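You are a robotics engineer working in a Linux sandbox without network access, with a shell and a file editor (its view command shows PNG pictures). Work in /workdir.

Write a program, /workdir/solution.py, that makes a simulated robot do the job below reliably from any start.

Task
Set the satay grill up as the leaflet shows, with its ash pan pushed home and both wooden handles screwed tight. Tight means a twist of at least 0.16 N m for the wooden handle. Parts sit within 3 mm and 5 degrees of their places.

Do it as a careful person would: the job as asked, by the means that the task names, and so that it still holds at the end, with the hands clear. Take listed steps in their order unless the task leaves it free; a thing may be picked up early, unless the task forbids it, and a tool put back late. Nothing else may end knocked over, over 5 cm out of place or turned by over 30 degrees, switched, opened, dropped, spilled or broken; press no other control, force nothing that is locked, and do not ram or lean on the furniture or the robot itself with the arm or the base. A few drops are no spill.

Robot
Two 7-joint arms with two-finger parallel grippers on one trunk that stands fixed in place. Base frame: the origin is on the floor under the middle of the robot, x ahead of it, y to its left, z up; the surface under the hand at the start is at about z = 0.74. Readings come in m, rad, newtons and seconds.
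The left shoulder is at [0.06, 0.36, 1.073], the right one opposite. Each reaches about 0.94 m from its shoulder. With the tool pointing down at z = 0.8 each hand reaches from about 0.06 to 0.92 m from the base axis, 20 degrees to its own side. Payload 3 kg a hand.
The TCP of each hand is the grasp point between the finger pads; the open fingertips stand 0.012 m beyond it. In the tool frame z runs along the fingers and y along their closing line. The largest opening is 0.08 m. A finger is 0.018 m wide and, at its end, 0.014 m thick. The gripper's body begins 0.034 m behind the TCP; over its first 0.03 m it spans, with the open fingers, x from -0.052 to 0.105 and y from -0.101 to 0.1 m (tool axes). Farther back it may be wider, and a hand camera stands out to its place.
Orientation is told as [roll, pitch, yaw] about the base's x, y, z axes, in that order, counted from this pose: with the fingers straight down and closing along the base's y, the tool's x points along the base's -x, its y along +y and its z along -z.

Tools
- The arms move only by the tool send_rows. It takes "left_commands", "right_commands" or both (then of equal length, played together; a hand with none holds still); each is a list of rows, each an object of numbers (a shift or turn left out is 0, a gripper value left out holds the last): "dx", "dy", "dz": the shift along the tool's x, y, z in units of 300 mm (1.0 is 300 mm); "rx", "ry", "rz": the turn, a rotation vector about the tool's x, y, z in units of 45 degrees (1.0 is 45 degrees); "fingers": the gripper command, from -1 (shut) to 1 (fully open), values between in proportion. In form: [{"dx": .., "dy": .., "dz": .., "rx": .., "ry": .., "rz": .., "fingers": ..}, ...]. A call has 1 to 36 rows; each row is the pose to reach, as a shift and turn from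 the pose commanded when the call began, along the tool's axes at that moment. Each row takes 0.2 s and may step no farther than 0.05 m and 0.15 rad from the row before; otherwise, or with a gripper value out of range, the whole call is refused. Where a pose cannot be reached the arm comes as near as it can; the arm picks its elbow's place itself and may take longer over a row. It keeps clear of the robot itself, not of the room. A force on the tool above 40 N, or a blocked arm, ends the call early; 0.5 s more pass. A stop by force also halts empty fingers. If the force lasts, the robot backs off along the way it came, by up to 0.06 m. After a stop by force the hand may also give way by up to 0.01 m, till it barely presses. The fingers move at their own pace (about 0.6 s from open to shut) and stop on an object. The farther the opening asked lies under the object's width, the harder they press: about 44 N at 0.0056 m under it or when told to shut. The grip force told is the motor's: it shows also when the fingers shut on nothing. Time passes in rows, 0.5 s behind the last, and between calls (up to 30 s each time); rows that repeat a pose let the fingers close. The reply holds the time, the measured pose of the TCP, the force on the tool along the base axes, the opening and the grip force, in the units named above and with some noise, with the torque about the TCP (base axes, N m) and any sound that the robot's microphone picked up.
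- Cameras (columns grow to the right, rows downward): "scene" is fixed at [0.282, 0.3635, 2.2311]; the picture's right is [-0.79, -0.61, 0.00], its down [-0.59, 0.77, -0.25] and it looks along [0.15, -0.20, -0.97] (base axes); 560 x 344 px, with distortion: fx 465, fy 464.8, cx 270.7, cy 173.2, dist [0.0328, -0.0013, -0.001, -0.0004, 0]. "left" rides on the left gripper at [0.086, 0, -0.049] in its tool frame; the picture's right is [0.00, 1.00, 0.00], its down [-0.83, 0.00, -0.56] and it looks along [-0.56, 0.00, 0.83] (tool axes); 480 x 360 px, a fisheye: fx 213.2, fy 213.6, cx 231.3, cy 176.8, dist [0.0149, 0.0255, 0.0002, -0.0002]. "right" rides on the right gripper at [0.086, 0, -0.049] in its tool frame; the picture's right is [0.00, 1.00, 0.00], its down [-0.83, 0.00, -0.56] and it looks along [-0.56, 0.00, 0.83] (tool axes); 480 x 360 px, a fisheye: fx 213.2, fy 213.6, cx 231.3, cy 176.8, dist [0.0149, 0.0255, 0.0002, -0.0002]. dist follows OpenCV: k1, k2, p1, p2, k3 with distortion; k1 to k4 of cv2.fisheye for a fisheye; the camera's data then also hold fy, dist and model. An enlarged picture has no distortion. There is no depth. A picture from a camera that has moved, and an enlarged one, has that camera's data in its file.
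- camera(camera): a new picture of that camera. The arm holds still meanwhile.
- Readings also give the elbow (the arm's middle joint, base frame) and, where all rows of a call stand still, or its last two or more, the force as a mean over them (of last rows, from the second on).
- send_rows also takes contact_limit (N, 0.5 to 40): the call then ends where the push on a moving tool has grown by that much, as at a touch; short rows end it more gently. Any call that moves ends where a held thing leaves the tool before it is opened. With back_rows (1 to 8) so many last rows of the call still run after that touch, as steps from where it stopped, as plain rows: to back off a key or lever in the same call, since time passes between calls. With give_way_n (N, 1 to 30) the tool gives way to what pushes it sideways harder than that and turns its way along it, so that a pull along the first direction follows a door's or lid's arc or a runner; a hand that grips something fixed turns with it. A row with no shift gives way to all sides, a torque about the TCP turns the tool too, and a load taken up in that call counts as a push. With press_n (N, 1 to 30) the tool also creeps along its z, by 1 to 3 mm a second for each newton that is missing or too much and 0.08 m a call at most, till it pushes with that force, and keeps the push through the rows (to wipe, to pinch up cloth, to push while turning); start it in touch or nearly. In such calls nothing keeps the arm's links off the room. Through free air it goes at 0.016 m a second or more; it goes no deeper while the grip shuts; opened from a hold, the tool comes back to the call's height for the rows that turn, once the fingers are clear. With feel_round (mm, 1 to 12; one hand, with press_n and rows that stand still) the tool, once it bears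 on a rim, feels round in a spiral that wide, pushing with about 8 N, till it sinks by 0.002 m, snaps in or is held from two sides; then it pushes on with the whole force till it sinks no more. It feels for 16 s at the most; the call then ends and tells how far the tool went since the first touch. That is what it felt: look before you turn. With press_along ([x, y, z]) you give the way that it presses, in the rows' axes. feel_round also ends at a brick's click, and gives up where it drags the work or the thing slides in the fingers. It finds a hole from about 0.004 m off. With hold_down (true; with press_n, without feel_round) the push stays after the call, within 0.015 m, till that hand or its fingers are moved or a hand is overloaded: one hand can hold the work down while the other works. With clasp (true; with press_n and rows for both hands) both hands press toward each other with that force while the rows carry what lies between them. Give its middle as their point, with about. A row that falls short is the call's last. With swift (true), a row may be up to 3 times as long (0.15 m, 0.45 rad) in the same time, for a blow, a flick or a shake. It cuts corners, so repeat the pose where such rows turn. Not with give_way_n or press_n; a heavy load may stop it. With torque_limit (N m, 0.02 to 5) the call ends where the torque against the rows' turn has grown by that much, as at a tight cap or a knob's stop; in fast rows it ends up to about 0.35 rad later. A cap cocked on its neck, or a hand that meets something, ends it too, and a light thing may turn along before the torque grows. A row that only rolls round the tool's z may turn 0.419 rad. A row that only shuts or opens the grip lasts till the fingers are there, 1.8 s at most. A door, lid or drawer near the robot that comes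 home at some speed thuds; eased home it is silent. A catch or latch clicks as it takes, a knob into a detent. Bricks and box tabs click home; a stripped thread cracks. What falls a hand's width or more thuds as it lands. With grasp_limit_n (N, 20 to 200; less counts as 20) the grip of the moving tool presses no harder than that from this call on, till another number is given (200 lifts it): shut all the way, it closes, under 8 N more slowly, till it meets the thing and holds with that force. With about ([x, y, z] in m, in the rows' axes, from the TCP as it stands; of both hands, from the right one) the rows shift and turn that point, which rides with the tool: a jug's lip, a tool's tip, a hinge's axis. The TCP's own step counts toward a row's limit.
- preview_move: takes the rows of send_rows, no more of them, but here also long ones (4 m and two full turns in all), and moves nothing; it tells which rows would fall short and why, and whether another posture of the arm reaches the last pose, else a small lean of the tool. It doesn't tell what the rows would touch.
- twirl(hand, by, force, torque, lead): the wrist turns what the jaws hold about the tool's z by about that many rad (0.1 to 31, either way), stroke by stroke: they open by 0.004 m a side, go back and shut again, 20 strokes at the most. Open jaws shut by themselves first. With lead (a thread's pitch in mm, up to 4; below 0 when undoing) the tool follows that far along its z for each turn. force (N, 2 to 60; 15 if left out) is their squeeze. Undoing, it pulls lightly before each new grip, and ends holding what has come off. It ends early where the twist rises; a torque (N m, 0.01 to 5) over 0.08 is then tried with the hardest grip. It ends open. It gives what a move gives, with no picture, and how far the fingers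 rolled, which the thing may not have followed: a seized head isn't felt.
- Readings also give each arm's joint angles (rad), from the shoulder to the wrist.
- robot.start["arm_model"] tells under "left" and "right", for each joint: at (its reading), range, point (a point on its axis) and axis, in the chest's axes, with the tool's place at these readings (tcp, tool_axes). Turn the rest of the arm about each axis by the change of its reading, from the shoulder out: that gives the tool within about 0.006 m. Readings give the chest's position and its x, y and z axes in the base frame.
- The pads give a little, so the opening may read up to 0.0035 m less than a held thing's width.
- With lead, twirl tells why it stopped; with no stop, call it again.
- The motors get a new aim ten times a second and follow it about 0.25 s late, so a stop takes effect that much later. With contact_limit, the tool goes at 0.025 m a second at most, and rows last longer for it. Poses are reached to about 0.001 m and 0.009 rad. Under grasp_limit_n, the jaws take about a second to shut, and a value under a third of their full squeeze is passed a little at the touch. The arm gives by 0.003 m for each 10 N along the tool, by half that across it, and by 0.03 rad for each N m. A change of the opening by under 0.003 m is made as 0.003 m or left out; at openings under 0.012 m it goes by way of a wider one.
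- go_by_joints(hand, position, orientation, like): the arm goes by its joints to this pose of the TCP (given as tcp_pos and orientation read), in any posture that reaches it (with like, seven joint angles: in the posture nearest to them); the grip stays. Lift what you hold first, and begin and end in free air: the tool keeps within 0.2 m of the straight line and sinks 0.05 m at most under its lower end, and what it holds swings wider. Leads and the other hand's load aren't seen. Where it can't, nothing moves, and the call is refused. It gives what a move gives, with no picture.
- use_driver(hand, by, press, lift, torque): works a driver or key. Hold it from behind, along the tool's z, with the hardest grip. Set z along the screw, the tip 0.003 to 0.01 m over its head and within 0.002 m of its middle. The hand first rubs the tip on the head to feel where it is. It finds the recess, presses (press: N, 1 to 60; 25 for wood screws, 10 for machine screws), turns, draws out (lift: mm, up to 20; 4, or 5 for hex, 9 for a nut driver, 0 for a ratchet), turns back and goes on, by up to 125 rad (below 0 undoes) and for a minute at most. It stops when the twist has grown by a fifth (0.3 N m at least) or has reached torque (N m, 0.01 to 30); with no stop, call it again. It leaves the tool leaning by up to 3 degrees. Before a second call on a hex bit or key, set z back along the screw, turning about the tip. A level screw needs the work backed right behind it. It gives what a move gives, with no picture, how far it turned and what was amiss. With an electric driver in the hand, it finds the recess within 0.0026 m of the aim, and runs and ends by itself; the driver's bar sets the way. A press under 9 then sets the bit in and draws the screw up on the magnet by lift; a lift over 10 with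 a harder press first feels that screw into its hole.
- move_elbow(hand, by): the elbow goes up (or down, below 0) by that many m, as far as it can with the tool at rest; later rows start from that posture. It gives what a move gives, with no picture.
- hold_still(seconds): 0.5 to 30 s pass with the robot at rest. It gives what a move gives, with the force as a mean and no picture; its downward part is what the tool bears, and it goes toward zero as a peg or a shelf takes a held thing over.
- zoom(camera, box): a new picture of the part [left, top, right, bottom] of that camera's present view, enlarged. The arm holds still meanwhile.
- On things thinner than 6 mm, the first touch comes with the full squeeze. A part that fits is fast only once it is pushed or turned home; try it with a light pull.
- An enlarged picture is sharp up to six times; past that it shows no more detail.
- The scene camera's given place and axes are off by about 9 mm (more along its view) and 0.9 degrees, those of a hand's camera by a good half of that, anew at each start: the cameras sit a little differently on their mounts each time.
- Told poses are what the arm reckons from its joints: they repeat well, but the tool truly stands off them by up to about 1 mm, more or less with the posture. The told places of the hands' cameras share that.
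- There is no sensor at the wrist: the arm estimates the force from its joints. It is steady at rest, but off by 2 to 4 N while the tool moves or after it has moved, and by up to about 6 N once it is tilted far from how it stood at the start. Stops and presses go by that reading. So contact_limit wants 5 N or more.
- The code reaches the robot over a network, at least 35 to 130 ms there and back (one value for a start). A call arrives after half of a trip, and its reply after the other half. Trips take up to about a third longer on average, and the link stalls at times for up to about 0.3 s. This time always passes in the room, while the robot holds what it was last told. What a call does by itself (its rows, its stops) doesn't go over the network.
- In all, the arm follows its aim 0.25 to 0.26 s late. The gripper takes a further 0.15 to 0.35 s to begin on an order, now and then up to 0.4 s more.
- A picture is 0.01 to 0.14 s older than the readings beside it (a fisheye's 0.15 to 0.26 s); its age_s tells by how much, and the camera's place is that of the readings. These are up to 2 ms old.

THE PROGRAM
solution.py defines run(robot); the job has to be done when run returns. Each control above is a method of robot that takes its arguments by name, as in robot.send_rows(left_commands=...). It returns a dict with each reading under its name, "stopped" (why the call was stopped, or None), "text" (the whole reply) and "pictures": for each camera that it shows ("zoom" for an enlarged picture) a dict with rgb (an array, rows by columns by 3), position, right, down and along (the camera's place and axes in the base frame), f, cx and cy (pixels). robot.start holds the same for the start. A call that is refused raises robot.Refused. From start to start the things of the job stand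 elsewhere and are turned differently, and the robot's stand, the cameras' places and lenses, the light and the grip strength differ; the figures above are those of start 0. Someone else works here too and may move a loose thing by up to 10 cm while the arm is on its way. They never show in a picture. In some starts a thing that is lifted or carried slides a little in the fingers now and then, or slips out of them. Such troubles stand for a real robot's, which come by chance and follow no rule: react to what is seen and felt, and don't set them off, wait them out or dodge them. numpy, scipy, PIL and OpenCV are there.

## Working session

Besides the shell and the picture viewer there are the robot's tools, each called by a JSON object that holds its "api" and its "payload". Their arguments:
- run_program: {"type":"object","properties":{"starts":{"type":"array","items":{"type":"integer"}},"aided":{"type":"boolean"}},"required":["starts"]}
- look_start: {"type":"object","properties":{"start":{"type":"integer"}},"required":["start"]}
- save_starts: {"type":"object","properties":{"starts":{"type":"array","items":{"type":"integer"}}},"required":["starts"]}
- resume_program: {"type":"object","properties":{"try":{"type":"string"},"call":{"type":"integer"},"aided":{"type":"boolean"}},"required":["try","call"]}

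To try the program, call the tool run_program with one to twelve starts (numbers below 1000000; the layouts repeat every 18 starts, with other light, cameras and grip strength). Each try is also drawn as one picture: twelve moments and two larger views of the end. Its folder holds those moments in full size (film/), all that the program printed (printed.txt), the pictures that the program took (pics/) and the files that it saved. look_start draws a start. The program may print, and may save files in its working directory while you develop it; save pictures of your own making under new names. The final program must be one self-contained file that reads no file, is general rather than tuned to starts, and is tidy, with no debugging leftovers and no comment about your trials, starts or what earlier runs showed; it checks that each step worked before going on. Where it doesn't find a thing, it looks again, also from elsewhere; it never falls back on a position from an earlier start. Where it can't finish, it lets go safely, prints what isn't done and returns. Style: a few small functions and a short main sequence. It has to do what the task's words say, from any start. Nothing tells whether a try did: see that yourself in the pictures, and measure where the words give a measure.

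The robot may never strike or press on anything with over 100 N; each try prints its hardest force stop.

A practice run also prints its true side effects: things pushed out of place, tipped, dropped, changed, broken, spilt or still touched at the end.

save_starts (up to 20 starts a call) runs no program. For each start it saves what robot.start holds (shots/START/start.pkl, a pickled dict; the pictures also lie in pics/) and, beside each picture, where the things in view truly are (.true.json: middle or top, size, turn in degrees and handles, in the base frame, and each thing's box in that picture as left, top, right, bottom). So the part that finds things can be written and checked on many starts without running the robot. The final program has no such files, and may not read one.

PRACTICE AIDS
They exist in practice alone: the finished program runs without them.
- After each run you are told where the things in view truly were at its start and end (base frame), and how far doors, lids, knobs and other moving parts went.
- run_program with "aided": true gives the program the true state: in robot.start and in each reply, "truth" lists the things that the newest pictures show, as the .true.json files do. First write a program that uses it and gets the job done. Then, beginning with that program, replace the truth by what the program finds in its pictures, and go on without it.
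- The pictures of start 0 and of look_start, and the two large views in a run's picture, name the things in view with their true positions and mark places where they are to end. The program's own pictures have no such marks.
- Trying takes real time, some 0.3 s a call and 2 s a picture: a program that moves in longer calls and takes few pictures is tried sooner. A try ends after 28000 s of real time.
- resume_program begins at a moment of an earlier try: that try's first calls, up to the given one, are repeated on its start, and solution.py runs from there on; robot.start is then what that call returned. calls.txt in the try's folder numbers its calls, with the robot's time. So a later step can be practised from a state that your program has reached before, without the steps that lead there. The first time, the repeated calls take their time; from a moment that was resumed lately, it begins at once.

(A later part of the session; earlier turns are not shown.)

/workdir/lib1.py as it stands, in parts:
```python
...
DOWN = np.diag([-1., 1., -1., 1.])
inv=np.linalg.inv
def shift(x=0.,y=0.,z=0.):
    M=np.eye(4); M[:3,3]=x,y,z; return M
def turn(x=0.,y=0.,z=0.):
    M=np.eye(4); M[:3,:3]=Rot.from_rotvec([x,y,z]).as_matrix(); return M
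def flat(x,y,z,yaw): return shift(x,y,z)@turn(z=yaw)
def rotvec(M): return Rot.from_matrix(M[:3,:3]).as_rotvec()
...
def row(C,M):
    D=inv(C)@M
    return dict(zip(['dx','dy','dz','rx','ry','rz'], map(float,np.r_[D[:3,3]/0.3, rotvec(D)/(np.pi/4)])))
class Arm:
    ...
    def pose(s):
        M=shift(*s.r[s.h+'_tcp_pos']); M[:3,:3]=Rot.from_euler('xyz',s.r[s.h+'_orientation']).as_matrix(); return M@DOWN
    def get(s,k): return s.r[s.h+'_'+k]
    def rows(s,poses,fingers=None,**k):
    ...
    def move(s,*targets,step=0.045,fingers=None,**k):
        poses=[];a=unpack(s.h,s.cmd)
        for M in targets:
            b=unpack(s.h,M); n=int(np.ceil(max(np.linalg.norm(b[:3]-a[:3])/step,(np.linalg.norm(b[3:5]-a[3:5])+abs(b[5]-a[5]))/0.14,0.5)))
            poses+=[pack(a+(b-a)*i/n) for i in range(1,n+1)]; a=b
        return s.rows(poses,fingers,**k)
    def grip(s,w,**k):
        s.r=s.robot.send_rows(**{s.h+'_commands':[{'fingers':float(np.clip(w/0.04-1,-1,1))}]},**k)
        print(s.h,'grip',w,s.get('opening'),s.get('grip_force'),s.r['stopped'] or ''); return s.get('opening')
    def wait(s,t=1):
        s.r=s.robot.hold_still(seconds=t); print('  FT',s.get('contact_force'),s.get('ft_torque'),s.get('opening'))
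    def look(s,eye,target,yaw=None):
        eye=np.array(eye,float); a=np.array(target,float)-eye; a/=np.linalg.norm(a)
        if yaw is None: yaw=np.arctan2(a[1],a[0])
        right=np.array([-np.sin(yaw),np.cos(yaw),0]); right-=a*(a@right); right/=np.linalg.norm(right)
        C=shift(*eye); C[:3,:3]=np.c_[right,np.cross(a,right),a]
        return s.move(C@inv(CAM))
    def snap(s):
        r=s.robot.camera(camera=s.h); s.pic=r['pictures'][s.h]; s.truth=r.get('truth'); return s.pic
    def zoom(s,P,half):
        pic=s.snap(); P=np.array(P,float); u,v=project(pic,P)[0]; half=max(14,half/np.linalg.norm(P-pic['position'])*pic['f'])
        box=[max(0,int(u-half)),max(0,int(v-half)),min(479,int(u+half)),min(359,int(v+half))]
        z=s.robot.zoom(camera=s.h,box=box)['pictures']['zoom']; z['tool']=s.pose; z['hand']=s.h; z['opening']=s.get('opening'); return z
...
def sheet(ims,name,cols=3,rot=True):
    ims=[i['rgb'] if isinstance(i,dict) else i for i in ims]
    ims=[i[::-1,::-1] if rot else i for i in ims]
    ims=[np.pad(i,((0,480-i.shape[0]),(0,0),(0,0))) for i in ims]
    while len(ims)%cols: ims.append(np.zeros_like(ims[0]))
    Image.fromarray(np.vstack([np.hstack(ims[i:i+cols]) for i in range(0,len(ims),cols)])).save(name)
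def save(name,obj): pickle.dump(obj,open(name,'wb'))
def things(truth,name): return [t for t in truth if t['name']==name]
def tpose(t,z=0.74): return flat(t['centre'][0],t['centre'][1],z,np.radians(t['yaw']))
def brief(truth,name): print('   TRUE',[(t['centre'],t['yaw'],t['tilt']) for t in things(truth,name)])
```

View /workdir/runs/008_start6/s0.png

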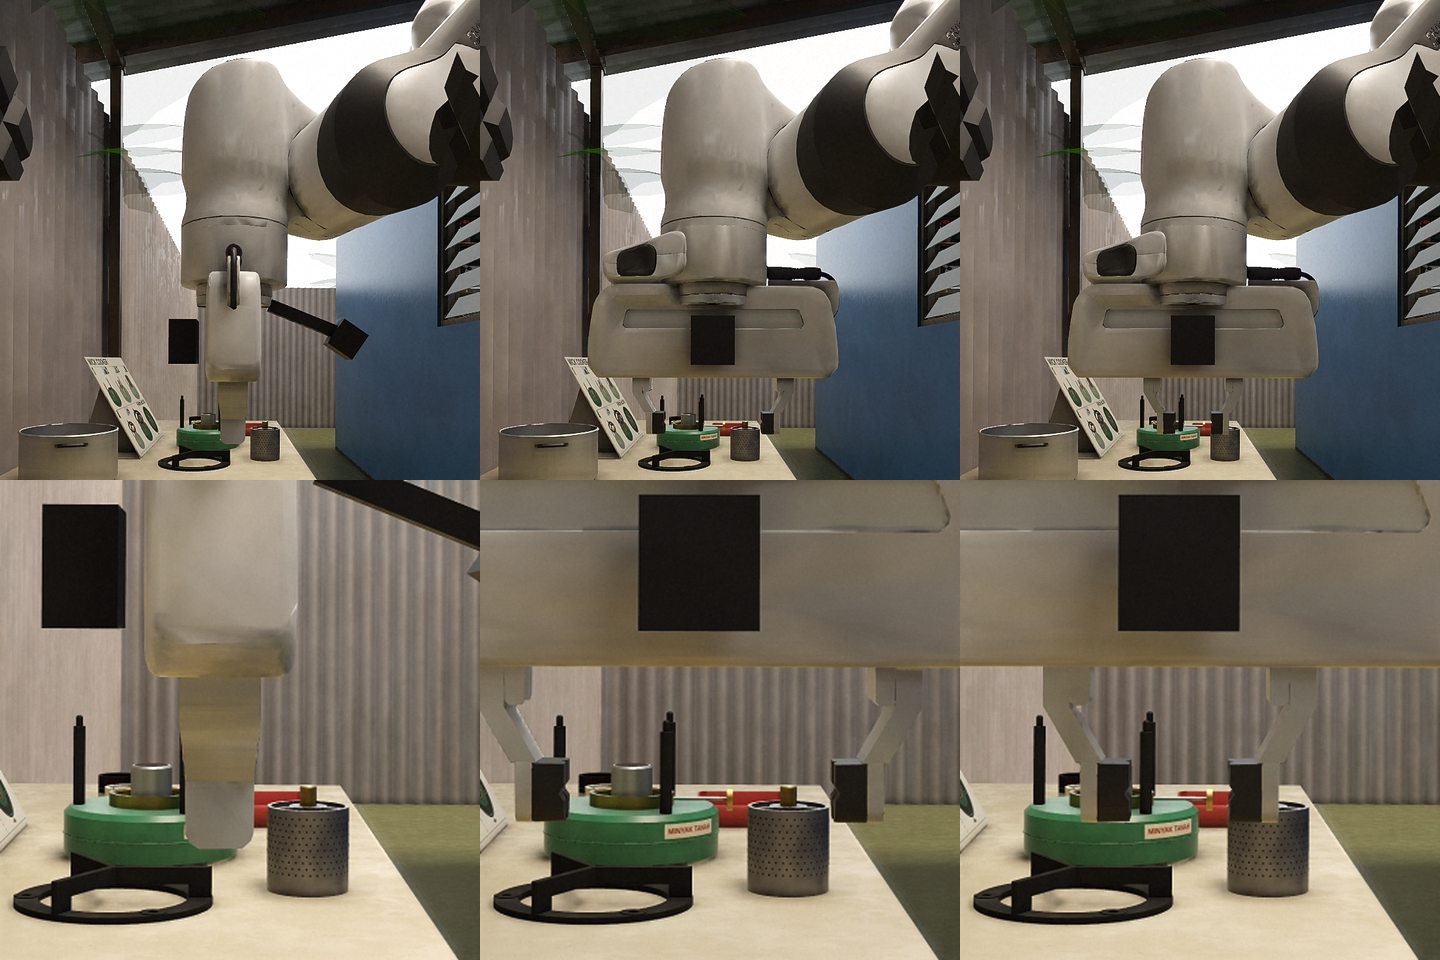

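View /workdir/runs/008_start6/s1.png

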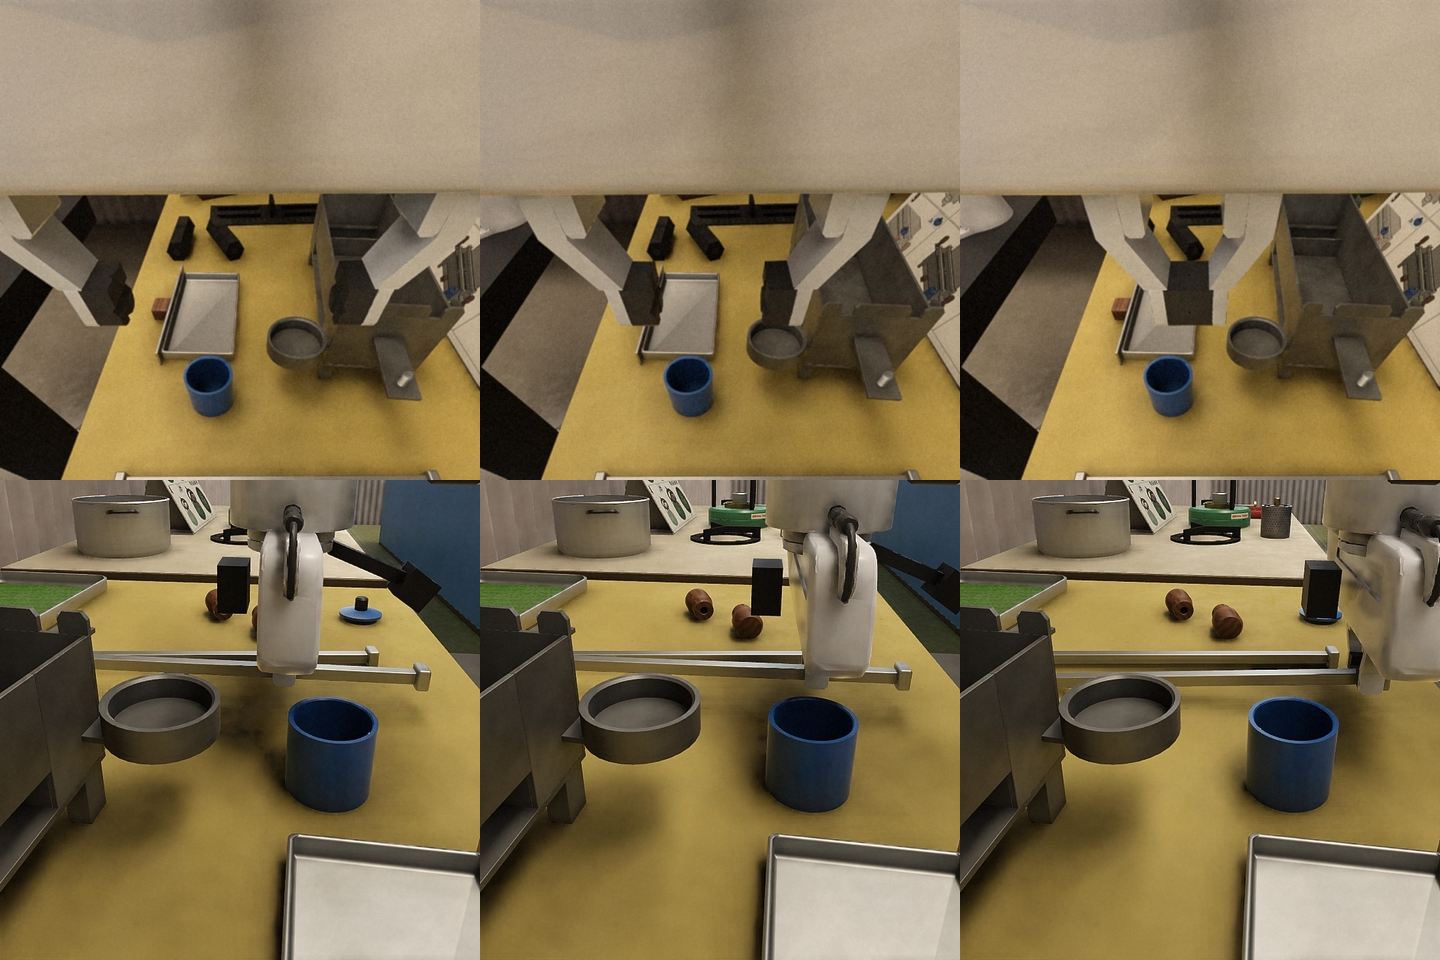

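```bash
cd /workdir; cat > dev/m2.py <<'EOF'
import sys; sys.path.insert(0,'/workdir')
from lib1 import *
H=pickle.load(open('/workdir/runs/008_start6/hand.pkl','rb'))
def on(k,u,v,ax,val,key='other'):
    p=H[k]; q=(np.array([479-u%480,479-v%480.])-[p['cx'],p['cy']])/p['f']; d=p['right']*q[0]+p['down']*q[1]+p['along']
    I=inv(p[key]); o=(I@np.r_[p['position'],1])[:3]; d=I[:3,:3]@d
    return np.round((o+d*(val-o[ax])/d[ax])*1000,1).tolist()
print('side', [on(0,u,v,1,0) for u,v in [(182,260),(287,260),(328,347),(347,318),(369,334),(352,361),(270,305),(212,59),(185,180),(315,240)]])
print('body',[on(1,u,v,1,0.095) for u,v in [(145,600),(298,600),(220,677)]])
print('block',[on(1,u,v,1,0.016) for u,v in [(42,504),(118,628)]])
print('finger',[on(1,u,v,1,0.06) for u,v in [(179,700),(262,700),(184,800),(254,800),(220,849)]])
print('front',[on(2,u,v,0,0) for u,v in [(589,340),(836,340),(700,378),(700,285),(607,255),(660,232),(825,272),(770,255),(665,200)]])
print('finger',[on(5,u,v,0,-0.009) for u,v in [(1132,822),(1080,822),(1098,822),(1080,765),(1044,705),(1044,668),(1074,668),(1074,702),(1098,759),(1132,759),(1125,792),(1130,785),(1130,800),(1228,822),(1279,822),(1316,705)]])
print('own',[[on(k,u,v,0,0.009,'tool') for u,v in P] for k,P in [(8,[(1168,324),(1212,324),(1150,324),(1228,324),(1169,262),(1208,262),(1098,236),(1275,236)])]], on(8,1200,194,2,-0.034,'tool'))
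EOF
python3 dev/m2.py
cat > body.py <<'EOF'
def run(robot):
    L,R=Arm(robot,'left'),Arm(robot,'right'); tr=robot.start['truth']; ims=[]
    G=tpose(things(tr,'satay grill')[0])@shift(0,0.0295,0)
    t=min(things(tr,'wooden handle'),key=lambda t:t['centre'][0])
    Hd=tpose(t,0.756)@turn(y=-np.pi/2)@shift(z=-0.0265)   # z from the neck's face to the head
    print(Hd)
    g=shift(z=0.036)@turn(y=np.pi/2)@DOWN@turn(y=np.radians(-20))  # camera over the head
    P=Hd@g; print(P)
    R.move(shift(z=0.15)@P,fingers=0.4); R.move(P,step=0.02); R.grip(0); R.move(shift(z=0.2)@P)
    ims.append(R.zoom(R.pose[:3,3],0.05))
    ring=G@shift(0.138,-0.088,0.056)
    L.look((ring@[-0.12,-0.2,0.12,1])[:3],ring[:3,3])
    best=None
    for a in np.radians(np.arange(0,360,5)):
        M=ring@turn(z=a)@g; s=M[:2,2]@np.array([0.5,0.86])
        if best is None or s>best[0]: best=s,M
    M=best[1]
    R.move(shift(z=0.12)@M); R.move(shift(z=0.02)@M); ims.append(L.zoom(ring[:3,3]+[0,0,0.03],0.08)); ims.append(R.zoom(R.pose[:3,3]-[0,0,0.02],0.06))
    R.move(shift(z=-0.008)@M,step=0.003,contact_limit=6); print(R.r['text']); print('z',R.pose[2,3]-M[2,3])
    R.grip(0.055); R.move(R.cmd@shift(z=-0.05)); R.move(shift(z=0.12)@R.cmd)
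    ims.append(L.zoom(ring[:3,3]+[0,0,0.03],0.08)); brief(L.truth,'wooden handle')
    t=max(things(L.truth,'wooden handle'),key=lambda t:t['centre'][2]); c=t['centre']
    P=flat(c[0],c[1],c[2]+0.0265-0.015,0.5)@DOWN
    R.move(shift(z=0.08)@P); R.move(P,step=0.02); R.grip(0); R.move(shift(z=0.08)@P)
    ims.append(R.zoom(R.pose[:3,3]-[0,0,0.02],0.05))
    S=G@shift(0.198,0,0.094)
    P=flat(*S[:3,3],0.5)@shift(z=0.038)@DOWN
    R.move(shift(z=0.04)@P,shift(z=0.008)@P)
    L.look((S@[-0.04,-0.25,0.06,1])[:3],S[:3,3])
    ims.append(L.zoom(S[:3,3]+[0,0,0.02],0.05));brief(L.truth,'wooden handle')
    sheet(ims,'s0.png'); ims=[]
    R.move(shift(z=-0.012)@P,step=0.002,contact_limit=6); print('z',R.pose[2,3]-P[2,3]); R.wait(0.5)
    ims.append(L.zoom(S[:3,3]+[0,0,0.02],0.05));brief(L.truth,'wooden handle')
    for k in range(4):
        R.r=robot.twirl(hand='right',by=[3,12,31,31][k],lead=1.25,torque=0.22); print(R.r['text'].split('left_tcp')[0],[l for l in R.r['text'].split('\n') if not l.startswith(('left_','chest','right_j','right_e'))]); 
        ims.append(L.zoom(S[:3,3]+[0,0,0.02],0.05));print(things(L.truth,'wooden handle'))
    sheet(ims,'s1.png')
EOF
cat lib1.py body.py > solution.py
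```

```text
side [[-45.2, 0.0, -130.8], [41.6, 0.0, -130.3], [75.0, 0.0, -58.3], [90.8, 0.0, -82.2], [108.9, 0.0, -68.9], [94.8, 0.0, -46.7], [27.4, 0.0, -93.2], [-19.6, 0.0, -296.9], [-42.4, 0.0, -197.0], [64.7, 0.0, -146.7]]
body [[-20.0, 95.0, -53.1], [15.5, 95.0, -52.9], [-2.7, 95.0, -35.2]]
block [[-54.7, 16.0, -81.5], [-32.9, 16.0, -45.6]]
finger [[-13.6, 60.0, -27.6], [7.7, 60.0, -27.5], [-12.5, 60.0, -1.9], [5.5, 60.0, -1.9], [-3.3, 60.0, 10.7]]
front [[0.0, -105.6, -65.2], [0.0, 98.4, -64.0], [0.0, -13.9, -33.3], [0.0, -13.5, -110.1], [0.0, -90.2, -135.4], [0.0, -46.3, -154.1], [0.0, 89.6, -120.1], [0.0, 44.4, -134.4], [0.0, -42.0, -180.5]]
finger [[-9.0, -17.6, 11.3], [-9.0, -32.8, 11.2], [-9.0, -27.5, 11.3], [-9.0, -32.7, -5.5], [-9.0, -43.2, -23.1], [-9.0, -43.1, -34.0], [-9.0, -34.3, -33.9], [-9.0, -34.4, -24.0], [-9.0, -27.4, -7.2], [-9.0, -17.4, -7.2], [-9.0, -19.6, 2.5], [-9.0, -18.1, 0.4], [-9.0, -18.1, 4.8], [-9.0, 10.6, 11.4], [-9.0, 25.5, 11.5], [-9.0, 36.6, -22.7]]
own [[[9.0, 12.6, 21.7], [9.0, -4.3, 21.7], [9.0, 19.5, 21.7], [9.0, -10.4, 21.7], [9.0, 9.6, -3.0], [9.0, -2.4, -3.0], [9.0, 28.8, -10.7], [9.0, -21.3, -10.7]]] [46.5, -0.6, -34.0]
```

{"api": "run_program", "payload": {"starts": [6], "aided": true}}

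```text
start 6: the program ran to its end; ended at 82 s after 46 calls; force stops 0; side effects: none; picture: runs/009_start6/film.png
truly, at the start (base frame, m): satay grill middle [0.682, 0.049, 0.798], turned -95.0 degrees; ash pan middle [0.484, 0.035, 0.752], turned -92.0 degrees; fire grate middle [0.615, 0.366, 0.757], turned 2.0 degrees; charcoal log middle [0.438, 0.235, 0.757], turned -92.0 degrees; skewer bar middle [0.585, -0.215, 0.749], turned 0.0 degrees; charcoal log middle [0.519, 0.231, 0.757], turned -66.0 degrees; skewer bar middle [0.607, -0.281, 0.749], turned -174.0 degrees; wind shield middle [0.521, 0.493, 0.788], turned 24.0 degrees; basting pot middle [0.517, -0.114, 0.764], turned -81.0 degrees; basting pot lid middle [0.45, -0.438, 0.755], turned -51.0 degrees; wooden handle middle [0.568, -0.375, 0.756], turned -77.0 degrees; wooden handle middle [0.629, -0.431, 0.756], turned 109.0 degrees; grill leaflet middle [0.933, 0.038, 0.873], turned -90.0 degrees
truly, at the end (base frame, m): satay grill middle [0.685, 0.046, 0.798], turned -93.0 degrees; ash pan middle [0.484, 0.035, 0.752], turned -92.0 degrees; fire grate middle [0.615, 0.366, 0.757], turned 2.0 degrees; charcoal log middle [0.438, 0.235, 0.757], turned -92.0 degrees; skewer bar middle [0.585, -0.215, 0.749], turned 0.0 degrees; charcoal log middle [0.519, 0.231, 0.757], turned -66.0 degrees; skewer bar middle [0.607, -0.281, 0.749], turned -174.0 degrees; wind shield middle [0.521, 0.493, 0.788], turned 24.0 degrees; basting pot middle [0.517, -0.114, 0.764], turned -81.0 degrees; basting pot lid middle [0.45, -0.438, 0.755], turned -51.0 degrees; wooden handle middle [0.387, -0.166, 0.756], turned 88.0 degrees; wooden handle middle [0.629, -0.431, 0.756],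 turned 109.0 degrees; grill leaflet middle [0.933, 0.038, 0.873], turned -90.0 degrees; satay tray middle [0.92, -0.4, 0.751], turned -93.0 degrees
e: [1.0, -0.1, 2.8]', 'right_mean force: [0.94, 0.01, 2.83]', 'right_ft_torque: [0.15, 0.1, 0.08]', 'right_opening: 0.0', 'right_grip_force: 4.4', 'heard: thud', 'fingers rolled: 2.269', 'strokes: 2', 'stopped: the grip shut on nothing']
[{'name': 'wooden handle', 'centre': [0.387, -0.166, 0.756], 'size': [0.032, 0.032, 0.053], 'yaw': 88.0, 'tilt': 90, 'foot_top_z': [0.733, 0.779]}, {'name': 'wooden handle', 'centre': [0.629, -0.431, 0.756], 'size': [0.032, 0.032, 0.053], 'yaw': 109.0, 'tilt': 90, 'foot_top_z': [0.74, 0.772]}]
t: 77.5
 ['t: 77.5', 'right_tcp_pos: [0.693, -0.1504, 0.8678]', 'right_orientation: [-0.002, -0.003, 0.318]', 'right_contact_force: [0.9, 0.1, 2.8]', 'right_mean force: [0.93, 0.02, 2.86]', 'right_ft_torque: [0.14, 0.09, 0.08]', 'right_opening: 0.0', 'right_grip_force: 3.5', 'fingers rolled: 0.0', 'strokes: 0', 'stopped: the jaws are shut, and hold nothing']
[{'name': 'wooden handle', 'centre': [0.387, -0.166, 0.756], 'size': [0.032, 0.032, 0.053], 'yaw': 88.0, 'tilt': 90, 'foot_top_z': [0.733, 0.779]}, {'name': 'wooden handle', 'centre': [0.629, -0.431, 0.756], 'size': [0.032, 0.032, 0.053], 'yaw': 109.0, 'tilt': 90, 'foot_top_z': [0.74, 0.772]}]
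t: 79.7
 ['t: 79.7', 'right_tcp_pos: [0.693, -0.1504, 0.8678]', 'right_orientation: [-0.002, -0.003, 0.318]', 'right_contact_force: [0.9, 0.0, 2.8]', 'right_mean force: [0.94, 0.03, 2.86]', 'right_ft_torque: [0.13, 0.06, 0.1]', 'right_opening: 0.0', 'right_grip_force: 3.6', 'fingers rolled: 0.0', 'strokes: 0', 'stopped: the jaws are shut, and hold nothing']
[{'name': 'wooden handle', 'centre': [0.387, -0.166, 0.756], 'size': [0.032, 0.032, 0.053], 'yaw': 88.0, 'tilt': 90, 'foot_top_z': [0.733, 0.779]}, {'name': 'wooden handle', 'centre': [0.629, -0.431, 0.756], 'size': [0.032, 0.032, 0.053], 'yaw': 109.0, 'tilt': 90, 'foot_top_z': [0.74, 0.772]}]
t: 82.0
 ['t: 82.0', 'right_tcp_pos: [0.693, -0.1504, 0.8678]', 'right_orientation: [-0.002, -0.003, 0.318]', 'right_contact_force: [1.0, 0.0, 2.9]', 'right_mean force: [0.94, 0.01, 2.86]', 'right_ft_torque: [0.13, 0.08, 0.08]', 'right_opening: 0.0', 'right_grip_force: 3.6', 'fingers rolled: 0.0', 'strokes: 0', 'stopped: the jaws are shut, and hold nothing']
[{'name': 'wooden handle', 'centre': [0.387, -0.166, 0.756], 'size': [0.032, 0.032, 0.053], 'yaw': 88.0, 'tilt': 90, 'foot_top_z': [0.733, 0.779]}, {'name': 'wooden handle', 'centre': [0.629, -0.431, 0.756], 'size': [0.032, 0.032, 0.053], 'yaw': 109.0, 'tilt': 90, 'foot_top_z': [0.74, 0.772]}]
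```

```bash
cd /workdir; grep -vE "^(left_|chest|right_j|right_e)" runs/009_start6/printed.txt | head -c 4500
```

```text
[[ 4.99491680e-17  9.74370065e-01 -2.24951054e-01  5.73961203e-01]
 [-2.16353616e-16  2.24951054e-01  9.74370065e-01 -4.00820807e-01]
 [ 1.00000000e+00  0.00000000e+00  2.22044605e-16  7.56000000e-01]
 [ 0.00000000e+00  0.00000000e+00  0.00000000e+00  1.00000000e+00]]
[[-0.21138485  0.97437006  0.07693779  0.56586296]
 [ 0.91560836  0.22495105 -0.33325419 -0.36574348]
 [-0.34202014  0.         -0.93969262  0.756     ]
 [ 0.          0.          0.          1.        ]]
right -> [ 0.566  -0.3654  0.9065] err [0.1 0.3 0.5] [0.001 0.002 0.003] F [2.6, 0.3, 0.7] o 0.0559 
right -> [ 0.5665 -0.3662  0.7566] err [ 0.6 -0.5  0.6] [0.    0.003 0.   ] F [0.7, -0.7, 2.6] o 0.0559 
right grip 0 0.0312 29.4 
right -> [ 0.5656 -0.3657  0.956 ] err [-0.3  0.   0. ] [0.002 0.003 0.   ] F [-0.9, 0.3, 0.6] o 0.0312 
left -> [ 0.5028 -0.0039  0.9144] err [-0.2  0.6  0.3] [-0.001  0.003 -0.002] F [-0.5, 2.1, 0.0] o 0.0802 
right -> [ 0.5985 -0.1666  0.9542] err [ 0.3 -0.2  1. ] [-0.001 -0.005  0.005] F [3.3, -2.4, -0.8] o 0.0312 
right -> [ 0.5985 -0.1666  0.9542] err [-13.2 -83.2   2.2] [-0.394 -0.29   1.567] F [2.2, -1.9, 0.2] o 0.0312 
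right -> [ 0.6118 -0.0837  0.8523] err [ 0.1 -0.3  0.3] [-0.002 -0.004  0.001] F [1.9, -1.7, -0.3] o 0.0312 
right -> [ 0.6128 -0.0842  0.8331] err [ 1.1 -0.8  9.1] [ 0.006 -0.004 -0.003] F [3.4, -1.4, 1.9] o 0.0308 stopped in row 9 (right hand): the force on the tool changed by as much as was asked; the commanded pose now lies on the row's line, as far along as the tool got
t: 29.6
right_tcp_pos: [0.6128, -0.0842, 0.8331]
right_orientation: [0.002, 1.218, -2.086]
right_contact_force: [3.4, -1.4, 1.9]
right_ft_torque: [-0.26, 0.17, 0.48]
right_opening: 0.0308
right_grip_force: 29.4
right joints allow a turn about the tool's z of: [6.283, 0.0]
stopped in row 9 (right hand): the force on the tool changed by as much as was asked; the commanded pose now lies on the row's line, as far along as the tool got
z 0.0010999999999998789
right grip 0.055 0.054 0.0 
right -> [ 0.5886 -0.1246  0.8497] err [-1.   0.4 -0.7] [-0.003  0.    -0.001] F [3.1, -2.0, -0.7] o 0.0547 
right -> [ 0.5872 -0.1241  0.9697] err [-2.4  0.9 -0.7] [-0.003 -0.003 -0.001] F [2.1, -2.0, -3.0] o 0.0547 
   TRUE [([0.62, -0.089, 0.824], -117.0, 0), ([0.629, -0.431, 0.756], 109.0, 90)]
right -> [ 0.619  -0.0883  0.915 ] err [-1.   0.7 -0.5] [ 0.002 -0.007  0.004] F [1.2, -0.8, 1.1] o 0.0547 
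right -> [ 0.6194 -0.0881  0.8349] err [-0.6  0.9 -0.6] [ 0.002 -0.005  0.003] F [1.1, -0.5, 0.8] o 0.0547 
right grip 0 0.0315 29.2 
right -> [ 0.6185 -0.0881  0.9147] err [-1.5  0.9 -0.8] [ 0.002 -0.002  0.003] F [0.0, 0.5, -0.1] o 0.0315 
right -> [ 0.6928 -0.1505  0.8801] err [-1.3  0.3  0.1] [ 0.002 -0.005  0.004] F [-0.5, -1.6, 1.0] o 0.0315 
left -> [ 0.5431 -0.1125  0.9168] err [0.9 0.2 0.9] [ 0.002  0.006 -0.004] F [2.0, 1.5, 0.0] o 0.0802 
   TRUE [([0.693, -0.151, 0.87], -118.0, 0), ([0.629, -0.431, 0.756], 109.0, 90)]
right -> [ 0.6924 -0.1508  0.8706] err [-1.7  0.  10.6] [ 0.002 -0.003  0.002] F [0.2, 2.1, 2.0] o 0.0315 stopped in row 8 (right hand): the force on the tool changed by as much as was asked; the commanded pose now lies on the row's line, as far along as the tool got
z -0.0013999999999999568
  FT [0.2, 2.2, 2.0] [-0.23, -0.15, 0.02] 0.0315
   TRUE [([0.693, -0.151, 0.861], -118.0, 0), ([0.629, -0.431, 0.756], 109.0, 90)]
t: 75.2
 ['t: 75.2', 'right_tcp_pos: [0.693, -0.1504, 0.8678]', 'right_orientation: [-0.002, -0.003, 0.318]', 'right_contact_force: [1.0, -0.1, 2.8]', 'right_mean force: [0.94, 0.01, 2.83]', 'right_ft_torque: [0.15, 0.1, 0.08]', 'right_opening: 0.0', 'right_grip_force: 4.4', 'heard: thud', 'fingers rolled: 2.269', 'strokes: 2', 'stopped: the grip shut on nothing']
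[{'name': 'wooden handle', 'centre': [0.387, -0.166, 0.756], 'size': [0.032, 0.032, 0.053], 'yaw': 88.0, 'tilt': 90, 'foot_top_z': [0.733, 0.779]}, {'name': 'wooden handle', 'centre': [0.629, -0.431, 0.756], 'size': [0.032, 0.032, 0.053], 'yaw': 109.0, 'tilt': 90, 'foot_top_z': [0.74, 0.772]}]
t: 77.5
 ['t: 77.5', 'right_tcp_pos: [0.693, -0.1504, 0.8678]', 'right_orientation: [-0.002, -0.003, 0.318]', 'right_contact_force: [0.9, 0.1, 2.8]', 'right_mean force: [0.93, 0.02, 2.86]', 'right_ft_torque: [0.14, 0.09, 0.08]', 'right_opening: 0.0', 'right_grip_force: 3.5', 'fingers rolled: 0.0', 'strokes: 0', 'stopped: the jaws are shut, and hold nothing']
[{'name': 'wooden handle', 'centre': [0.387, -0.166, 0.756], 'size': [0.032, 0.032, 0.053], 'yaw': 88.0, 
```

View /workdir/runs/009_start6/s0.png

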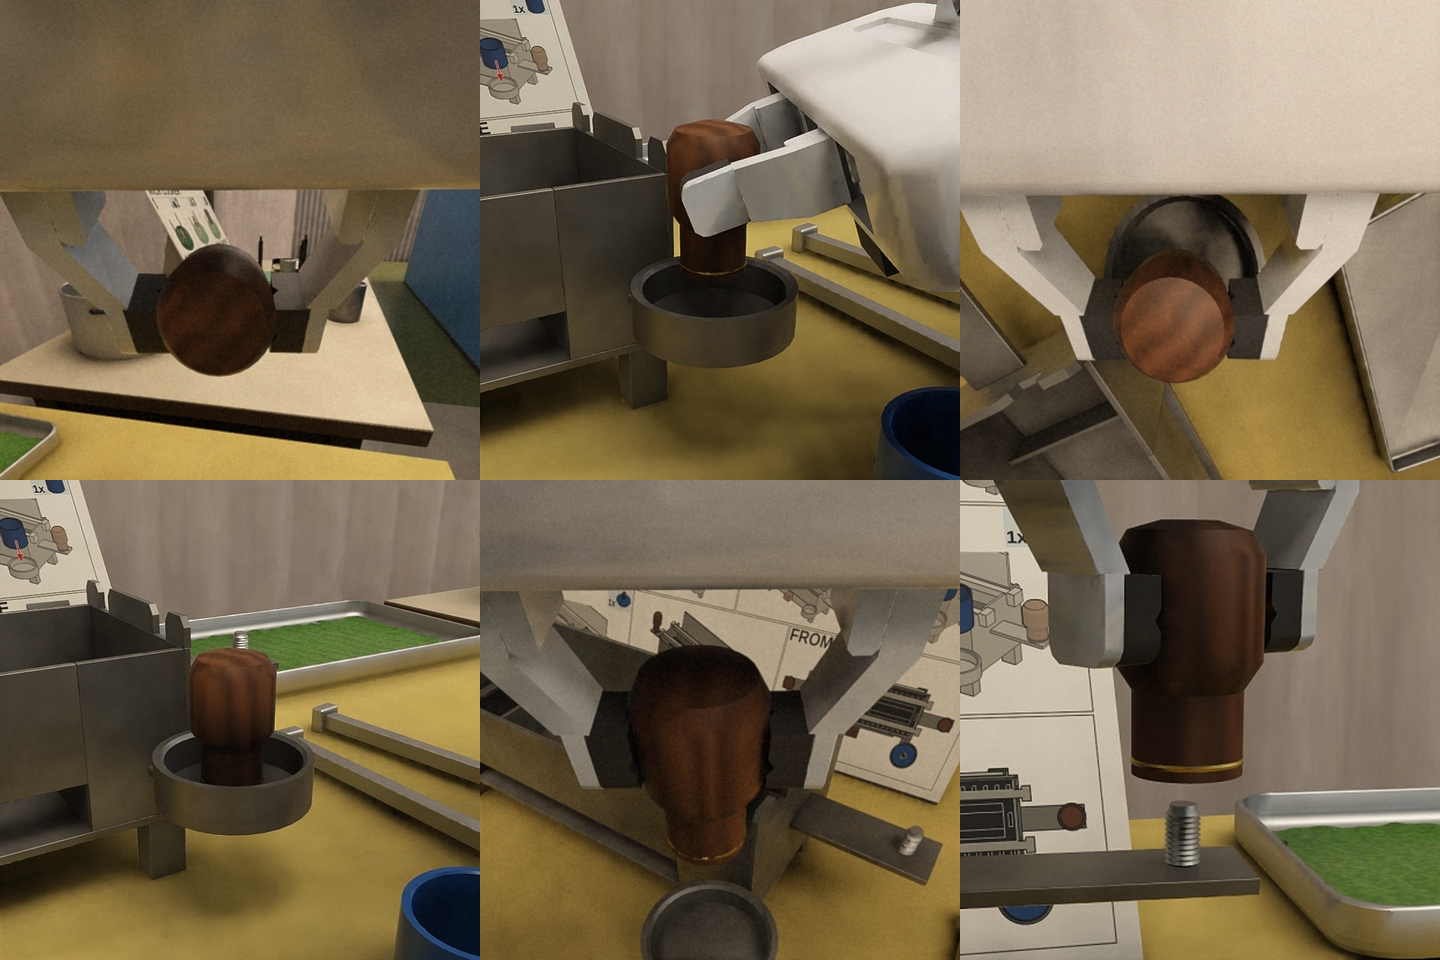

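```bash
cd /workdir; tail -n 22 runs/009_start6/calls.txt | tr '\n' ';'; python3 -c "
from PIL import Image
Image.open('runs/009_start6/s1.png').crop((0,0,960,480)).save('pics/m.png')"
```

```text
25 46.0 s camera;26 46.1 s zoom;27 47.5 s send_rows;28 49.3 s send_rows;29 49.4 s camera;30 49.5 s zoom;31 52.4 s send_rows;32 53.5 s hold_still;33 53.6 s camera;34 53.7 s zoom;35 75.2 s twirl;36 75.2 s camera;37 75.3 s zoom;38 77.5 s twirl;39 77.5 s camera;40 77.6 s zoom;41 79.7 s twirl;42 79.8 s camera;43 79.9 s zoom;44 82.0 s twirl;45 82.1 s camera;46 82.2 s zoom;
```

View /workdir/pics/m.png

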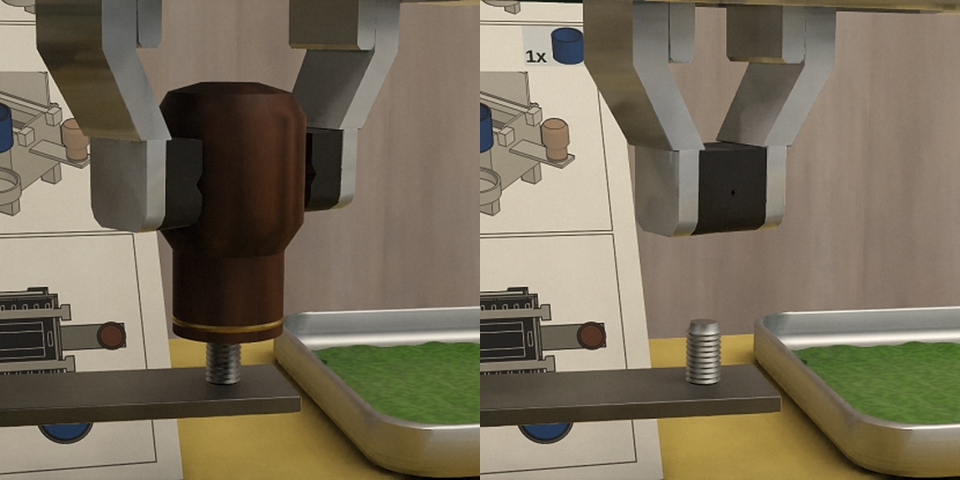

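```bash
cd /workdir; head -n 26 runs/009_start6/calls.txt | tr '\n' ';'; ls runs/009_start6/film runs/009_start6/pics | tr '\n' ' '; python3 -c "
from PIL import Image
import glob
fs=sorted(glob.glob('runs/009_start6/film/*.png'))[3:7]
ims=[Image.open(f) for f in fs]; w,h=ims[0].size
W=Image.new('RGB',(2*w,2*h))
for k,i in enumerate(ims): W.paste(i,(k%2*w,k//2*h))
W.save('pics/m.png')"
```

```text
1 3.2 s send_rows;2 5.4 s send_rows;3 7.1 s send_rows;4 8.7 s send_rows;5 8.8 s camera;6 8.9 s zoom;7 11.3 s send_rows;8 19.1 s send_rows;9 19.9 s send_rows;10 26.8 s send_rows;11 26.9 s camera;12 27.0 s zoom;13 27.1 s camera;14 27.2 s zoom;15 29.6 s send_rows;16 30.8 s send_rows;17 32.6 s send_rows;18 33.8 s send_rows;19 33.9 s camera;20 34.0 s zoom;21 41.8 s send_rows;22 43.2 s send_rows;23 44.9 s send_rows;24 45.9 s send_rows;25 46.0 s camera;26 46.1 s zoom;runs/009_start6/film: 00_0s.png 01_5s.png 02_11s.png 03_19s.png 04_27s.png 05_33s.png 06_42s.png 07_48s.png 08_53s.png 09_75s.png 10_82s.png 11_82s.png  runs/009_start6/pics: 000_left.json 000_left.png 000_right.json 000_right.png 000_scene.json 000_scene.png 006_right.json 006_right.png 007_zoom.json 007_zoom.png 015_left.json 015_left.png 016_zoom.json 016_zoom.png 017_right.json 017_right.png 018_zoom.json 018_zoom.png 024_left.json 024_left.png 025_zoom.json 025_zoom.png 031_right.json 031_right.png 032_zoom.json 032_zoom.png 036_left.json 036_left.png 037_zoom.json 037_zoom.png 041_left.json 041_left.png 042_zoom.json 042_zoom.png 045_left.json 045_left.png 046_zoom.json 046_zoom.png 048_left.json 048_left.png 049_zoom.json 049_zoom.png 051_left.json 051_left.png 052_zoom.json 052_zoom.png 055_left.json 055_left.png 056_zoom.json 056_zoom.png 
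```

View /workdir/pics/m.png

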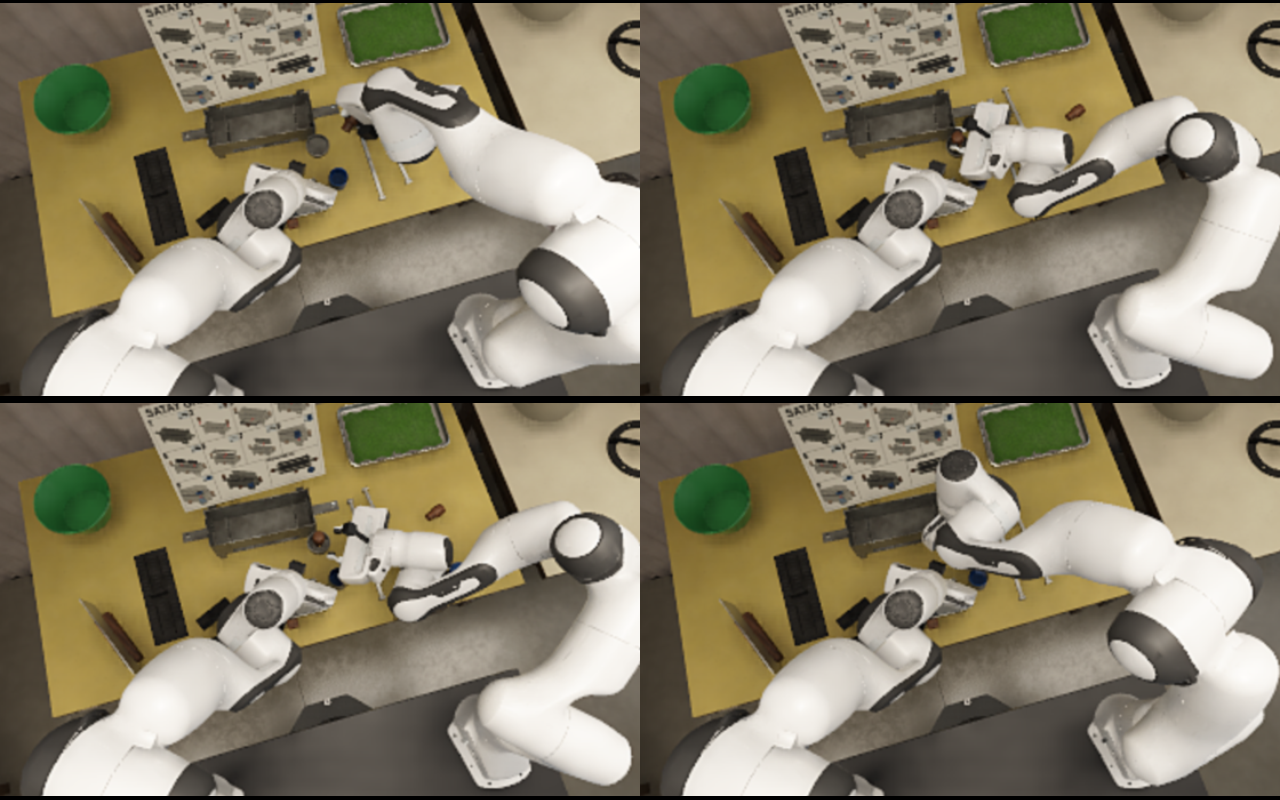

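```bash
cd /workdir; cat >> lib1.py <<'EOF'
def extra(r): return [l for l in r['text'].split('\n') if not l.startswith(('left_','chest','right_','right j','left j'))]
EOF
cat > body.py <<'EOF'
def run(robot):
    L,R=Arm(robot,'left'),Arm(robot,'right'); ims=[]
    L.snap(); tr=L.truth; brief(tr,'satay grill'); brief(tr,'wooden handle')
    G=flat(0.685,0.046,0.74,np.radians(-93.2))@shift(0,0.0295,0)
    S=G@shift(0.198,0,0.094)
    P=flat(*S[:3,3],0.5)@shift(z=0.038)@DOWN
    R.move(shift(z=0.008)@P)
    ims.append(L.zoom(S[:3,3]+[0,0,0.02],0.04)); ims.append(R.zoom(S[:3,3]+[0,0,0.02],0.04))
    R.move(shift(z=-0.012)@P,step=0.002,contact_limit=6); print('z',R.pose[2,3]-P[2,3]); R.wait(0.5)
    R.rows([R.cmd]*4,press_n=10,feel_round=4); print(extra(R.r)); print('z',R.pose[2,3]-P[2,3])
    ims.append(L.zoom(S[:3,3]+[0,0,0.02],0.04));brief(L.truth,'wooden handle')
    for k in range(2):
        R.rows([R.cmd@turn(z=0.1*i) for i in range(1,9)],press_n=8); print(extra(R.r)); print('z',R.pose[2,3]-P[2,3],R.get('ft_torque'))
    L.snap();brief(L.truth,'wooden handle')
    for k in range(4):
        R.r=robot.twirl(hand='right',by=[3,12,31,31][k],lead=1.25,torque=0.22); print(extra(R.r),R.pose[:3,3],R.get('contact_force'),R.get('ft_torque'),R.get('opening')); 
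        ims.append(L.zoom(S[:3,3]+[0,0,0.02],0.04));brief(L.truth,'wooden handle')
    sheet(ims[:3]+ims[4:],'s0.png')
EOF
cat lib1.py body.py > solution.py
```

```text
(no output)
```

{"api": "resume_program", "payload": {"try": "009_start6", "call": 28, "aided": true}}

```text
start 6: the program ran to its end; ended at 177 s after 26 calls; force stops 0; side effects: none; picture: runs/010_start6/film.png
truly, at the start (base frame, m): satay grill middle [0.682, 0.049, 0.798], turned -95.0 degrees; ash pan middle [0.484, 0.035, 0.752], turned -92.0 degrees; fire grate middle [0.615, 0.366, 0.757], turned 2.0 degrees; charcoal log middle [0.438, 0.235, 0.757], turned -92.0 degrees; skewer bar middle [0.585, -0.215, 0.749], turned 0.0 degrees; charcoal log middle [0.519, 0.231, 0.757], turned -66.0 degrees; skewer bar middle [0.607, -0.281, 0.749], turned -174.0 degrees; wind shield middle [0.521, 0.493, 0.788], turned 24.0 degrees; basting pot middle [0.517, -0.114, 0.764], turned -81.0 degrees; basting pot lid middle [0.45, -0.438, 0.755], turned -51.0 degrees; wooden handle middle [0.568, -0.375, 0.756], turned -77.0 degrees; wooden handle middle [0.629, -0.431, 0.756], turned 109.0 degrees; grill leaflet middle [0.933, 0.038, 0.873], turned -90.0 degrees
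truly, at the end (base frame, m): satay grill middle [0.684, 0.046, 0.798], turned -94.0 degrees; ash pan middle [0.484, 0.035, 0.752], turned -92.0 degrees; fire grate middle [0.615, 0.366, 0.757], turned 2.0 degrees; charcoal log middle [0.438, 0.235, 0.757], turned -92.0 degrees; skewer bar middle [0.585, -0.215, 0.749], turned 0.0 degrees; charcoal log middle [0.519, 0.231, 0.757], turned -66.0 degrees; skewer bar middle [0.607, -0.281, 0.749], turned -174.0 degrees; wind shield middle [0.521, 0.493, 0.788], turned 24.0 degrees; basting pot middle [0.517, -0.114, 0.764], turned -81.0 degrees; basting pot lid middle [0.45, -0.438, 0.755], turned -51.0 degrees; wooden handle middle [0.7, -0.153, 0.847], turned -118.0 degrees; wooden handle middle [0.629, -0.431, 0.756], turned 109.0 degrees; grill leaflet middle [0.933, 0.038, 0.873], turned -90.0 degrees; satay tray middle [0.92, -0.4, 0.751], turned -93.0 degrees
   TRUE [([0.685, 0.046, 0.798], -93.0, 0)]
   TRUE [([0.693, -0.151, 0.87], -118.0, 0), ([0.629, -0.431, 0.756], 109.0, 90)]
right -> [ 0.7031 -0.1532  0.8807] err [-0.3  0.1  0.7] [ 0.002 -0.003  0.002] F [-0.6, -0.5, 0.2] o 0.0315 
right -> [ 0.7037 -0.1533  0.8705] err [ 0.3  0.  10.5] [ 0.002 -0.003  0.002] F [2.4, 0.8, 0.9] o 0.0315 stopped in row 8 (right hand): the force on the tool changed by as much as was asked; the commanded pose now lies on the row's line, as far along as the tool got
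z -0.0014999999999999458
  FT [2.3, 0.8, 1.0] [-0.04, 0.15, 0.02] 0.0315
right -> [ 0.7005 -0.1517  0.8609] err [-3.2  1.6 -9.6] [-0.     0.001 -0.   ] F [1.2, 1.1, 1.8] o 0.0315 stopped in row 4 (right hand): it sank and bears again, or is held from two sides; the commanded pose is now the measured one
['t: 58.5', 'the right tool went since the first touch: [-0.0034, 0.0014, -0.0096]', 'stopped in row 4 (right hand): it sank and bears again, or is held from two sides; the commanded pose is now the measured one']
z -0.011099999999999999
   TRUE [([0.701, -0.153, 0.85], -118.0, 0), ([0.629, -0.431, 0.756], 109.0, 90)]
right -> [ 0.7005 -0.1514  0.8607] err [ 0.   0.3 -0.2] [ 0.003 -0.     0.003] F [-2.7, 0.4, 6.8] o 0.0315 
['t: 60.9']
z -0.011299999999999977 [-0.03, -0.08, 0.08]
right -> [ 0.7007 -0.1512  0.8604] err [ 0.2  0.2 -0.3] [0.002 0.001 0.002] F [-2.5, -0.4, 7.9] o 0.0315 
['t: 63.1']
z -0.011599999999999944 [0.0, -0.04, 0.01]
   TRUE [([0.701, -0.153, 0.85], 150.0, 0), ([0.629, -0.431, 0.756], 109.0, 90)]
['t: 86.3', 'fingers rolled: 3.002', 'strokes: 3'] [ 0.7006 -0.1519  0.8598] [-0.1, 2.2, 1.6] [0.03, -0.08, 0.03] 0.0483
   TRUE [([0.701, -0.153, 0.849], -22.0, 0), ([0.629, -0.431, 0.756], 109.0, 90)]
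['t: 138.0', 'fingers rolled: 12.008', 'strokes: 5'] [ 0.7    -0.1521  0.8573] [2.2, 1.1, 1.3] [0.03, 0.18, -0.02] 0.0483
   TRUE [([0.7, -0.153, 0.847], 10.0, 0), ([0.629, -0.431, 0.756], 109.0, 90)]
['t: 164.1', 'fingers rolled: 1.972', 'strokes: 3', 'stopped: the twist at the wrist rose to the torque asked for'] [ 0.7    -0.1526  0.857 ] [2.0, -0.1, 0.1] [0.1, 0.12, -0.06] 0.049
   TRUE [([0.7, -0.153, 0.847], -113.0, 0), ([0.629, -0.431, 0.756], 109.0, 90)]
['t: 177.2', 'fingers rolled: 0.0', 'strokes: 2', 'stopped: the twist at the wrist rose to the torque asked for'] [ 0.6999 -0.153   0.8574] [2.4, 0.5, 0.4] [0.0, 0.12, 0.05] 0.0498
   TRUE [([0.7, -0.153, 0.847], -118.0, 0), ([0.629, -0.431, 0.756], 109.0, 90)]
```

```bash
cd /workdir; cat > body.py <<'EOF'
def run(robot):
    L,R=Arm(robot,'left'),Arm(robot,'right'); ims=[]
    import builtins; pr=builtins.print
    R.grip(0)
    C=R.cmd
    def go(a):
        R.r=robot.send_rows(right_commands=[row(R.cmd,C@turn(z=a))]*3); R.cmd=C@turn(z=a)
        t=R.get('ft_torque')[2]; R.r=robot.hold_still(seconds=1)
        pr(round(a,2),round(rotvec(inv(C)@R.pose)[2],3),t,R.get('ft_torque')[2],extra(R.r)[1:],end=' | ')
    for a in [0,-0.01,-0.02,-0.04,-0.08,-0.15,-0.25,-0.15,-0.05,0,0.03,0.06,0.1,0.15,0.2,0.25,0.3,0.4,0.5,0.6,0.7,0.8]: go(a)
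    L.snap(); brief(L.truth,'wooden handle'); brief(L.truth,'satay grill')
    R.grip(0.06); R.move(shift(z=0.1)@R.cmd)
    R.look([0.55,-0.25,0.9],[0.62,0.03,0.79])
    tr=L.truth; G=flat(0.684,0.046,0.74,np.radians(-93.7))@shift(0,0.0295,0)
    Pn=flat(0.484,0.035,0.74,np.radians(-92))@shift(0,-0.0615+0.025,0)   # origin: front face of plate, on the table
    g=shift(0,-0.0135,0.0165)@turn(z=np.pi/2)@DOWN@turn(y=np.radians(-20))
    P=Pn@g; print(np.round(P,3))
    L.move(shift(z=0.15)@L.cmd,shift(z=0.2)@P,fingers=0.3); L.move(P,step=0.02); L.grip(0)
    L.move(shift(z=0.0345)@P,step=0.005); L.wait(2); ims.append(R.zoom(Pn[:3,3]+[0.03,0,0.04],0.09)); brief(R.truth,'ash pan')
    home=G@shift(0,-0.0545,0.0335)
    at=lambda d,z=0.001: home@shift(0,-d,z)@g
    L.move(at(0.105),step=0.01); ims.append(R.zoom((home@[0.06,0,0.01,1])[:3],0.06)); ims.append(L.zoom((home@[0,-0.03,0.01,1])[:3],0.12))
    L.move(at(0.03),step=0.005,contact_limit=8); ims.append(R.zoom((home@[0,-0.03,0.03,1])[:3],0.08)); brief(R.truth,'ash pan')
    L.move(at(-0.004),step=0.002,contact_limit=8); L.wait(); ims.append(R.zoom((home@[0,-0.03,0.03,1])[:3],0.08)); brief(R.truth,'ash pan'); brief(R.truth,'satay grill'); print(extra(L.r),(inv(home)@L.pose@inv(g))[:3,3])
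    L.move(at(-0.008),step=0.001,contact_limit=12); print(extra(L.r)); L.wait(); ims.append(R.zoom((home@[0.08,0,0.01,1])[:3],0.03)); brief(R.truth,'ash pan'); brief(R.truth,'satay grill'); print((inv(home)@L.pose@inv(g))[:3,3])
    L.grip(0.05); L.move(L.cmd@shift(z=-0.08))
    sheet(ims,'s0.png')
EOF
cat lib1.py body.py > solution.py; tail -3 runs/010_start6/calls.txt
```

```text
52 177.2 s twirl
53 177.3 s camera
54 177.4 s zoom
```

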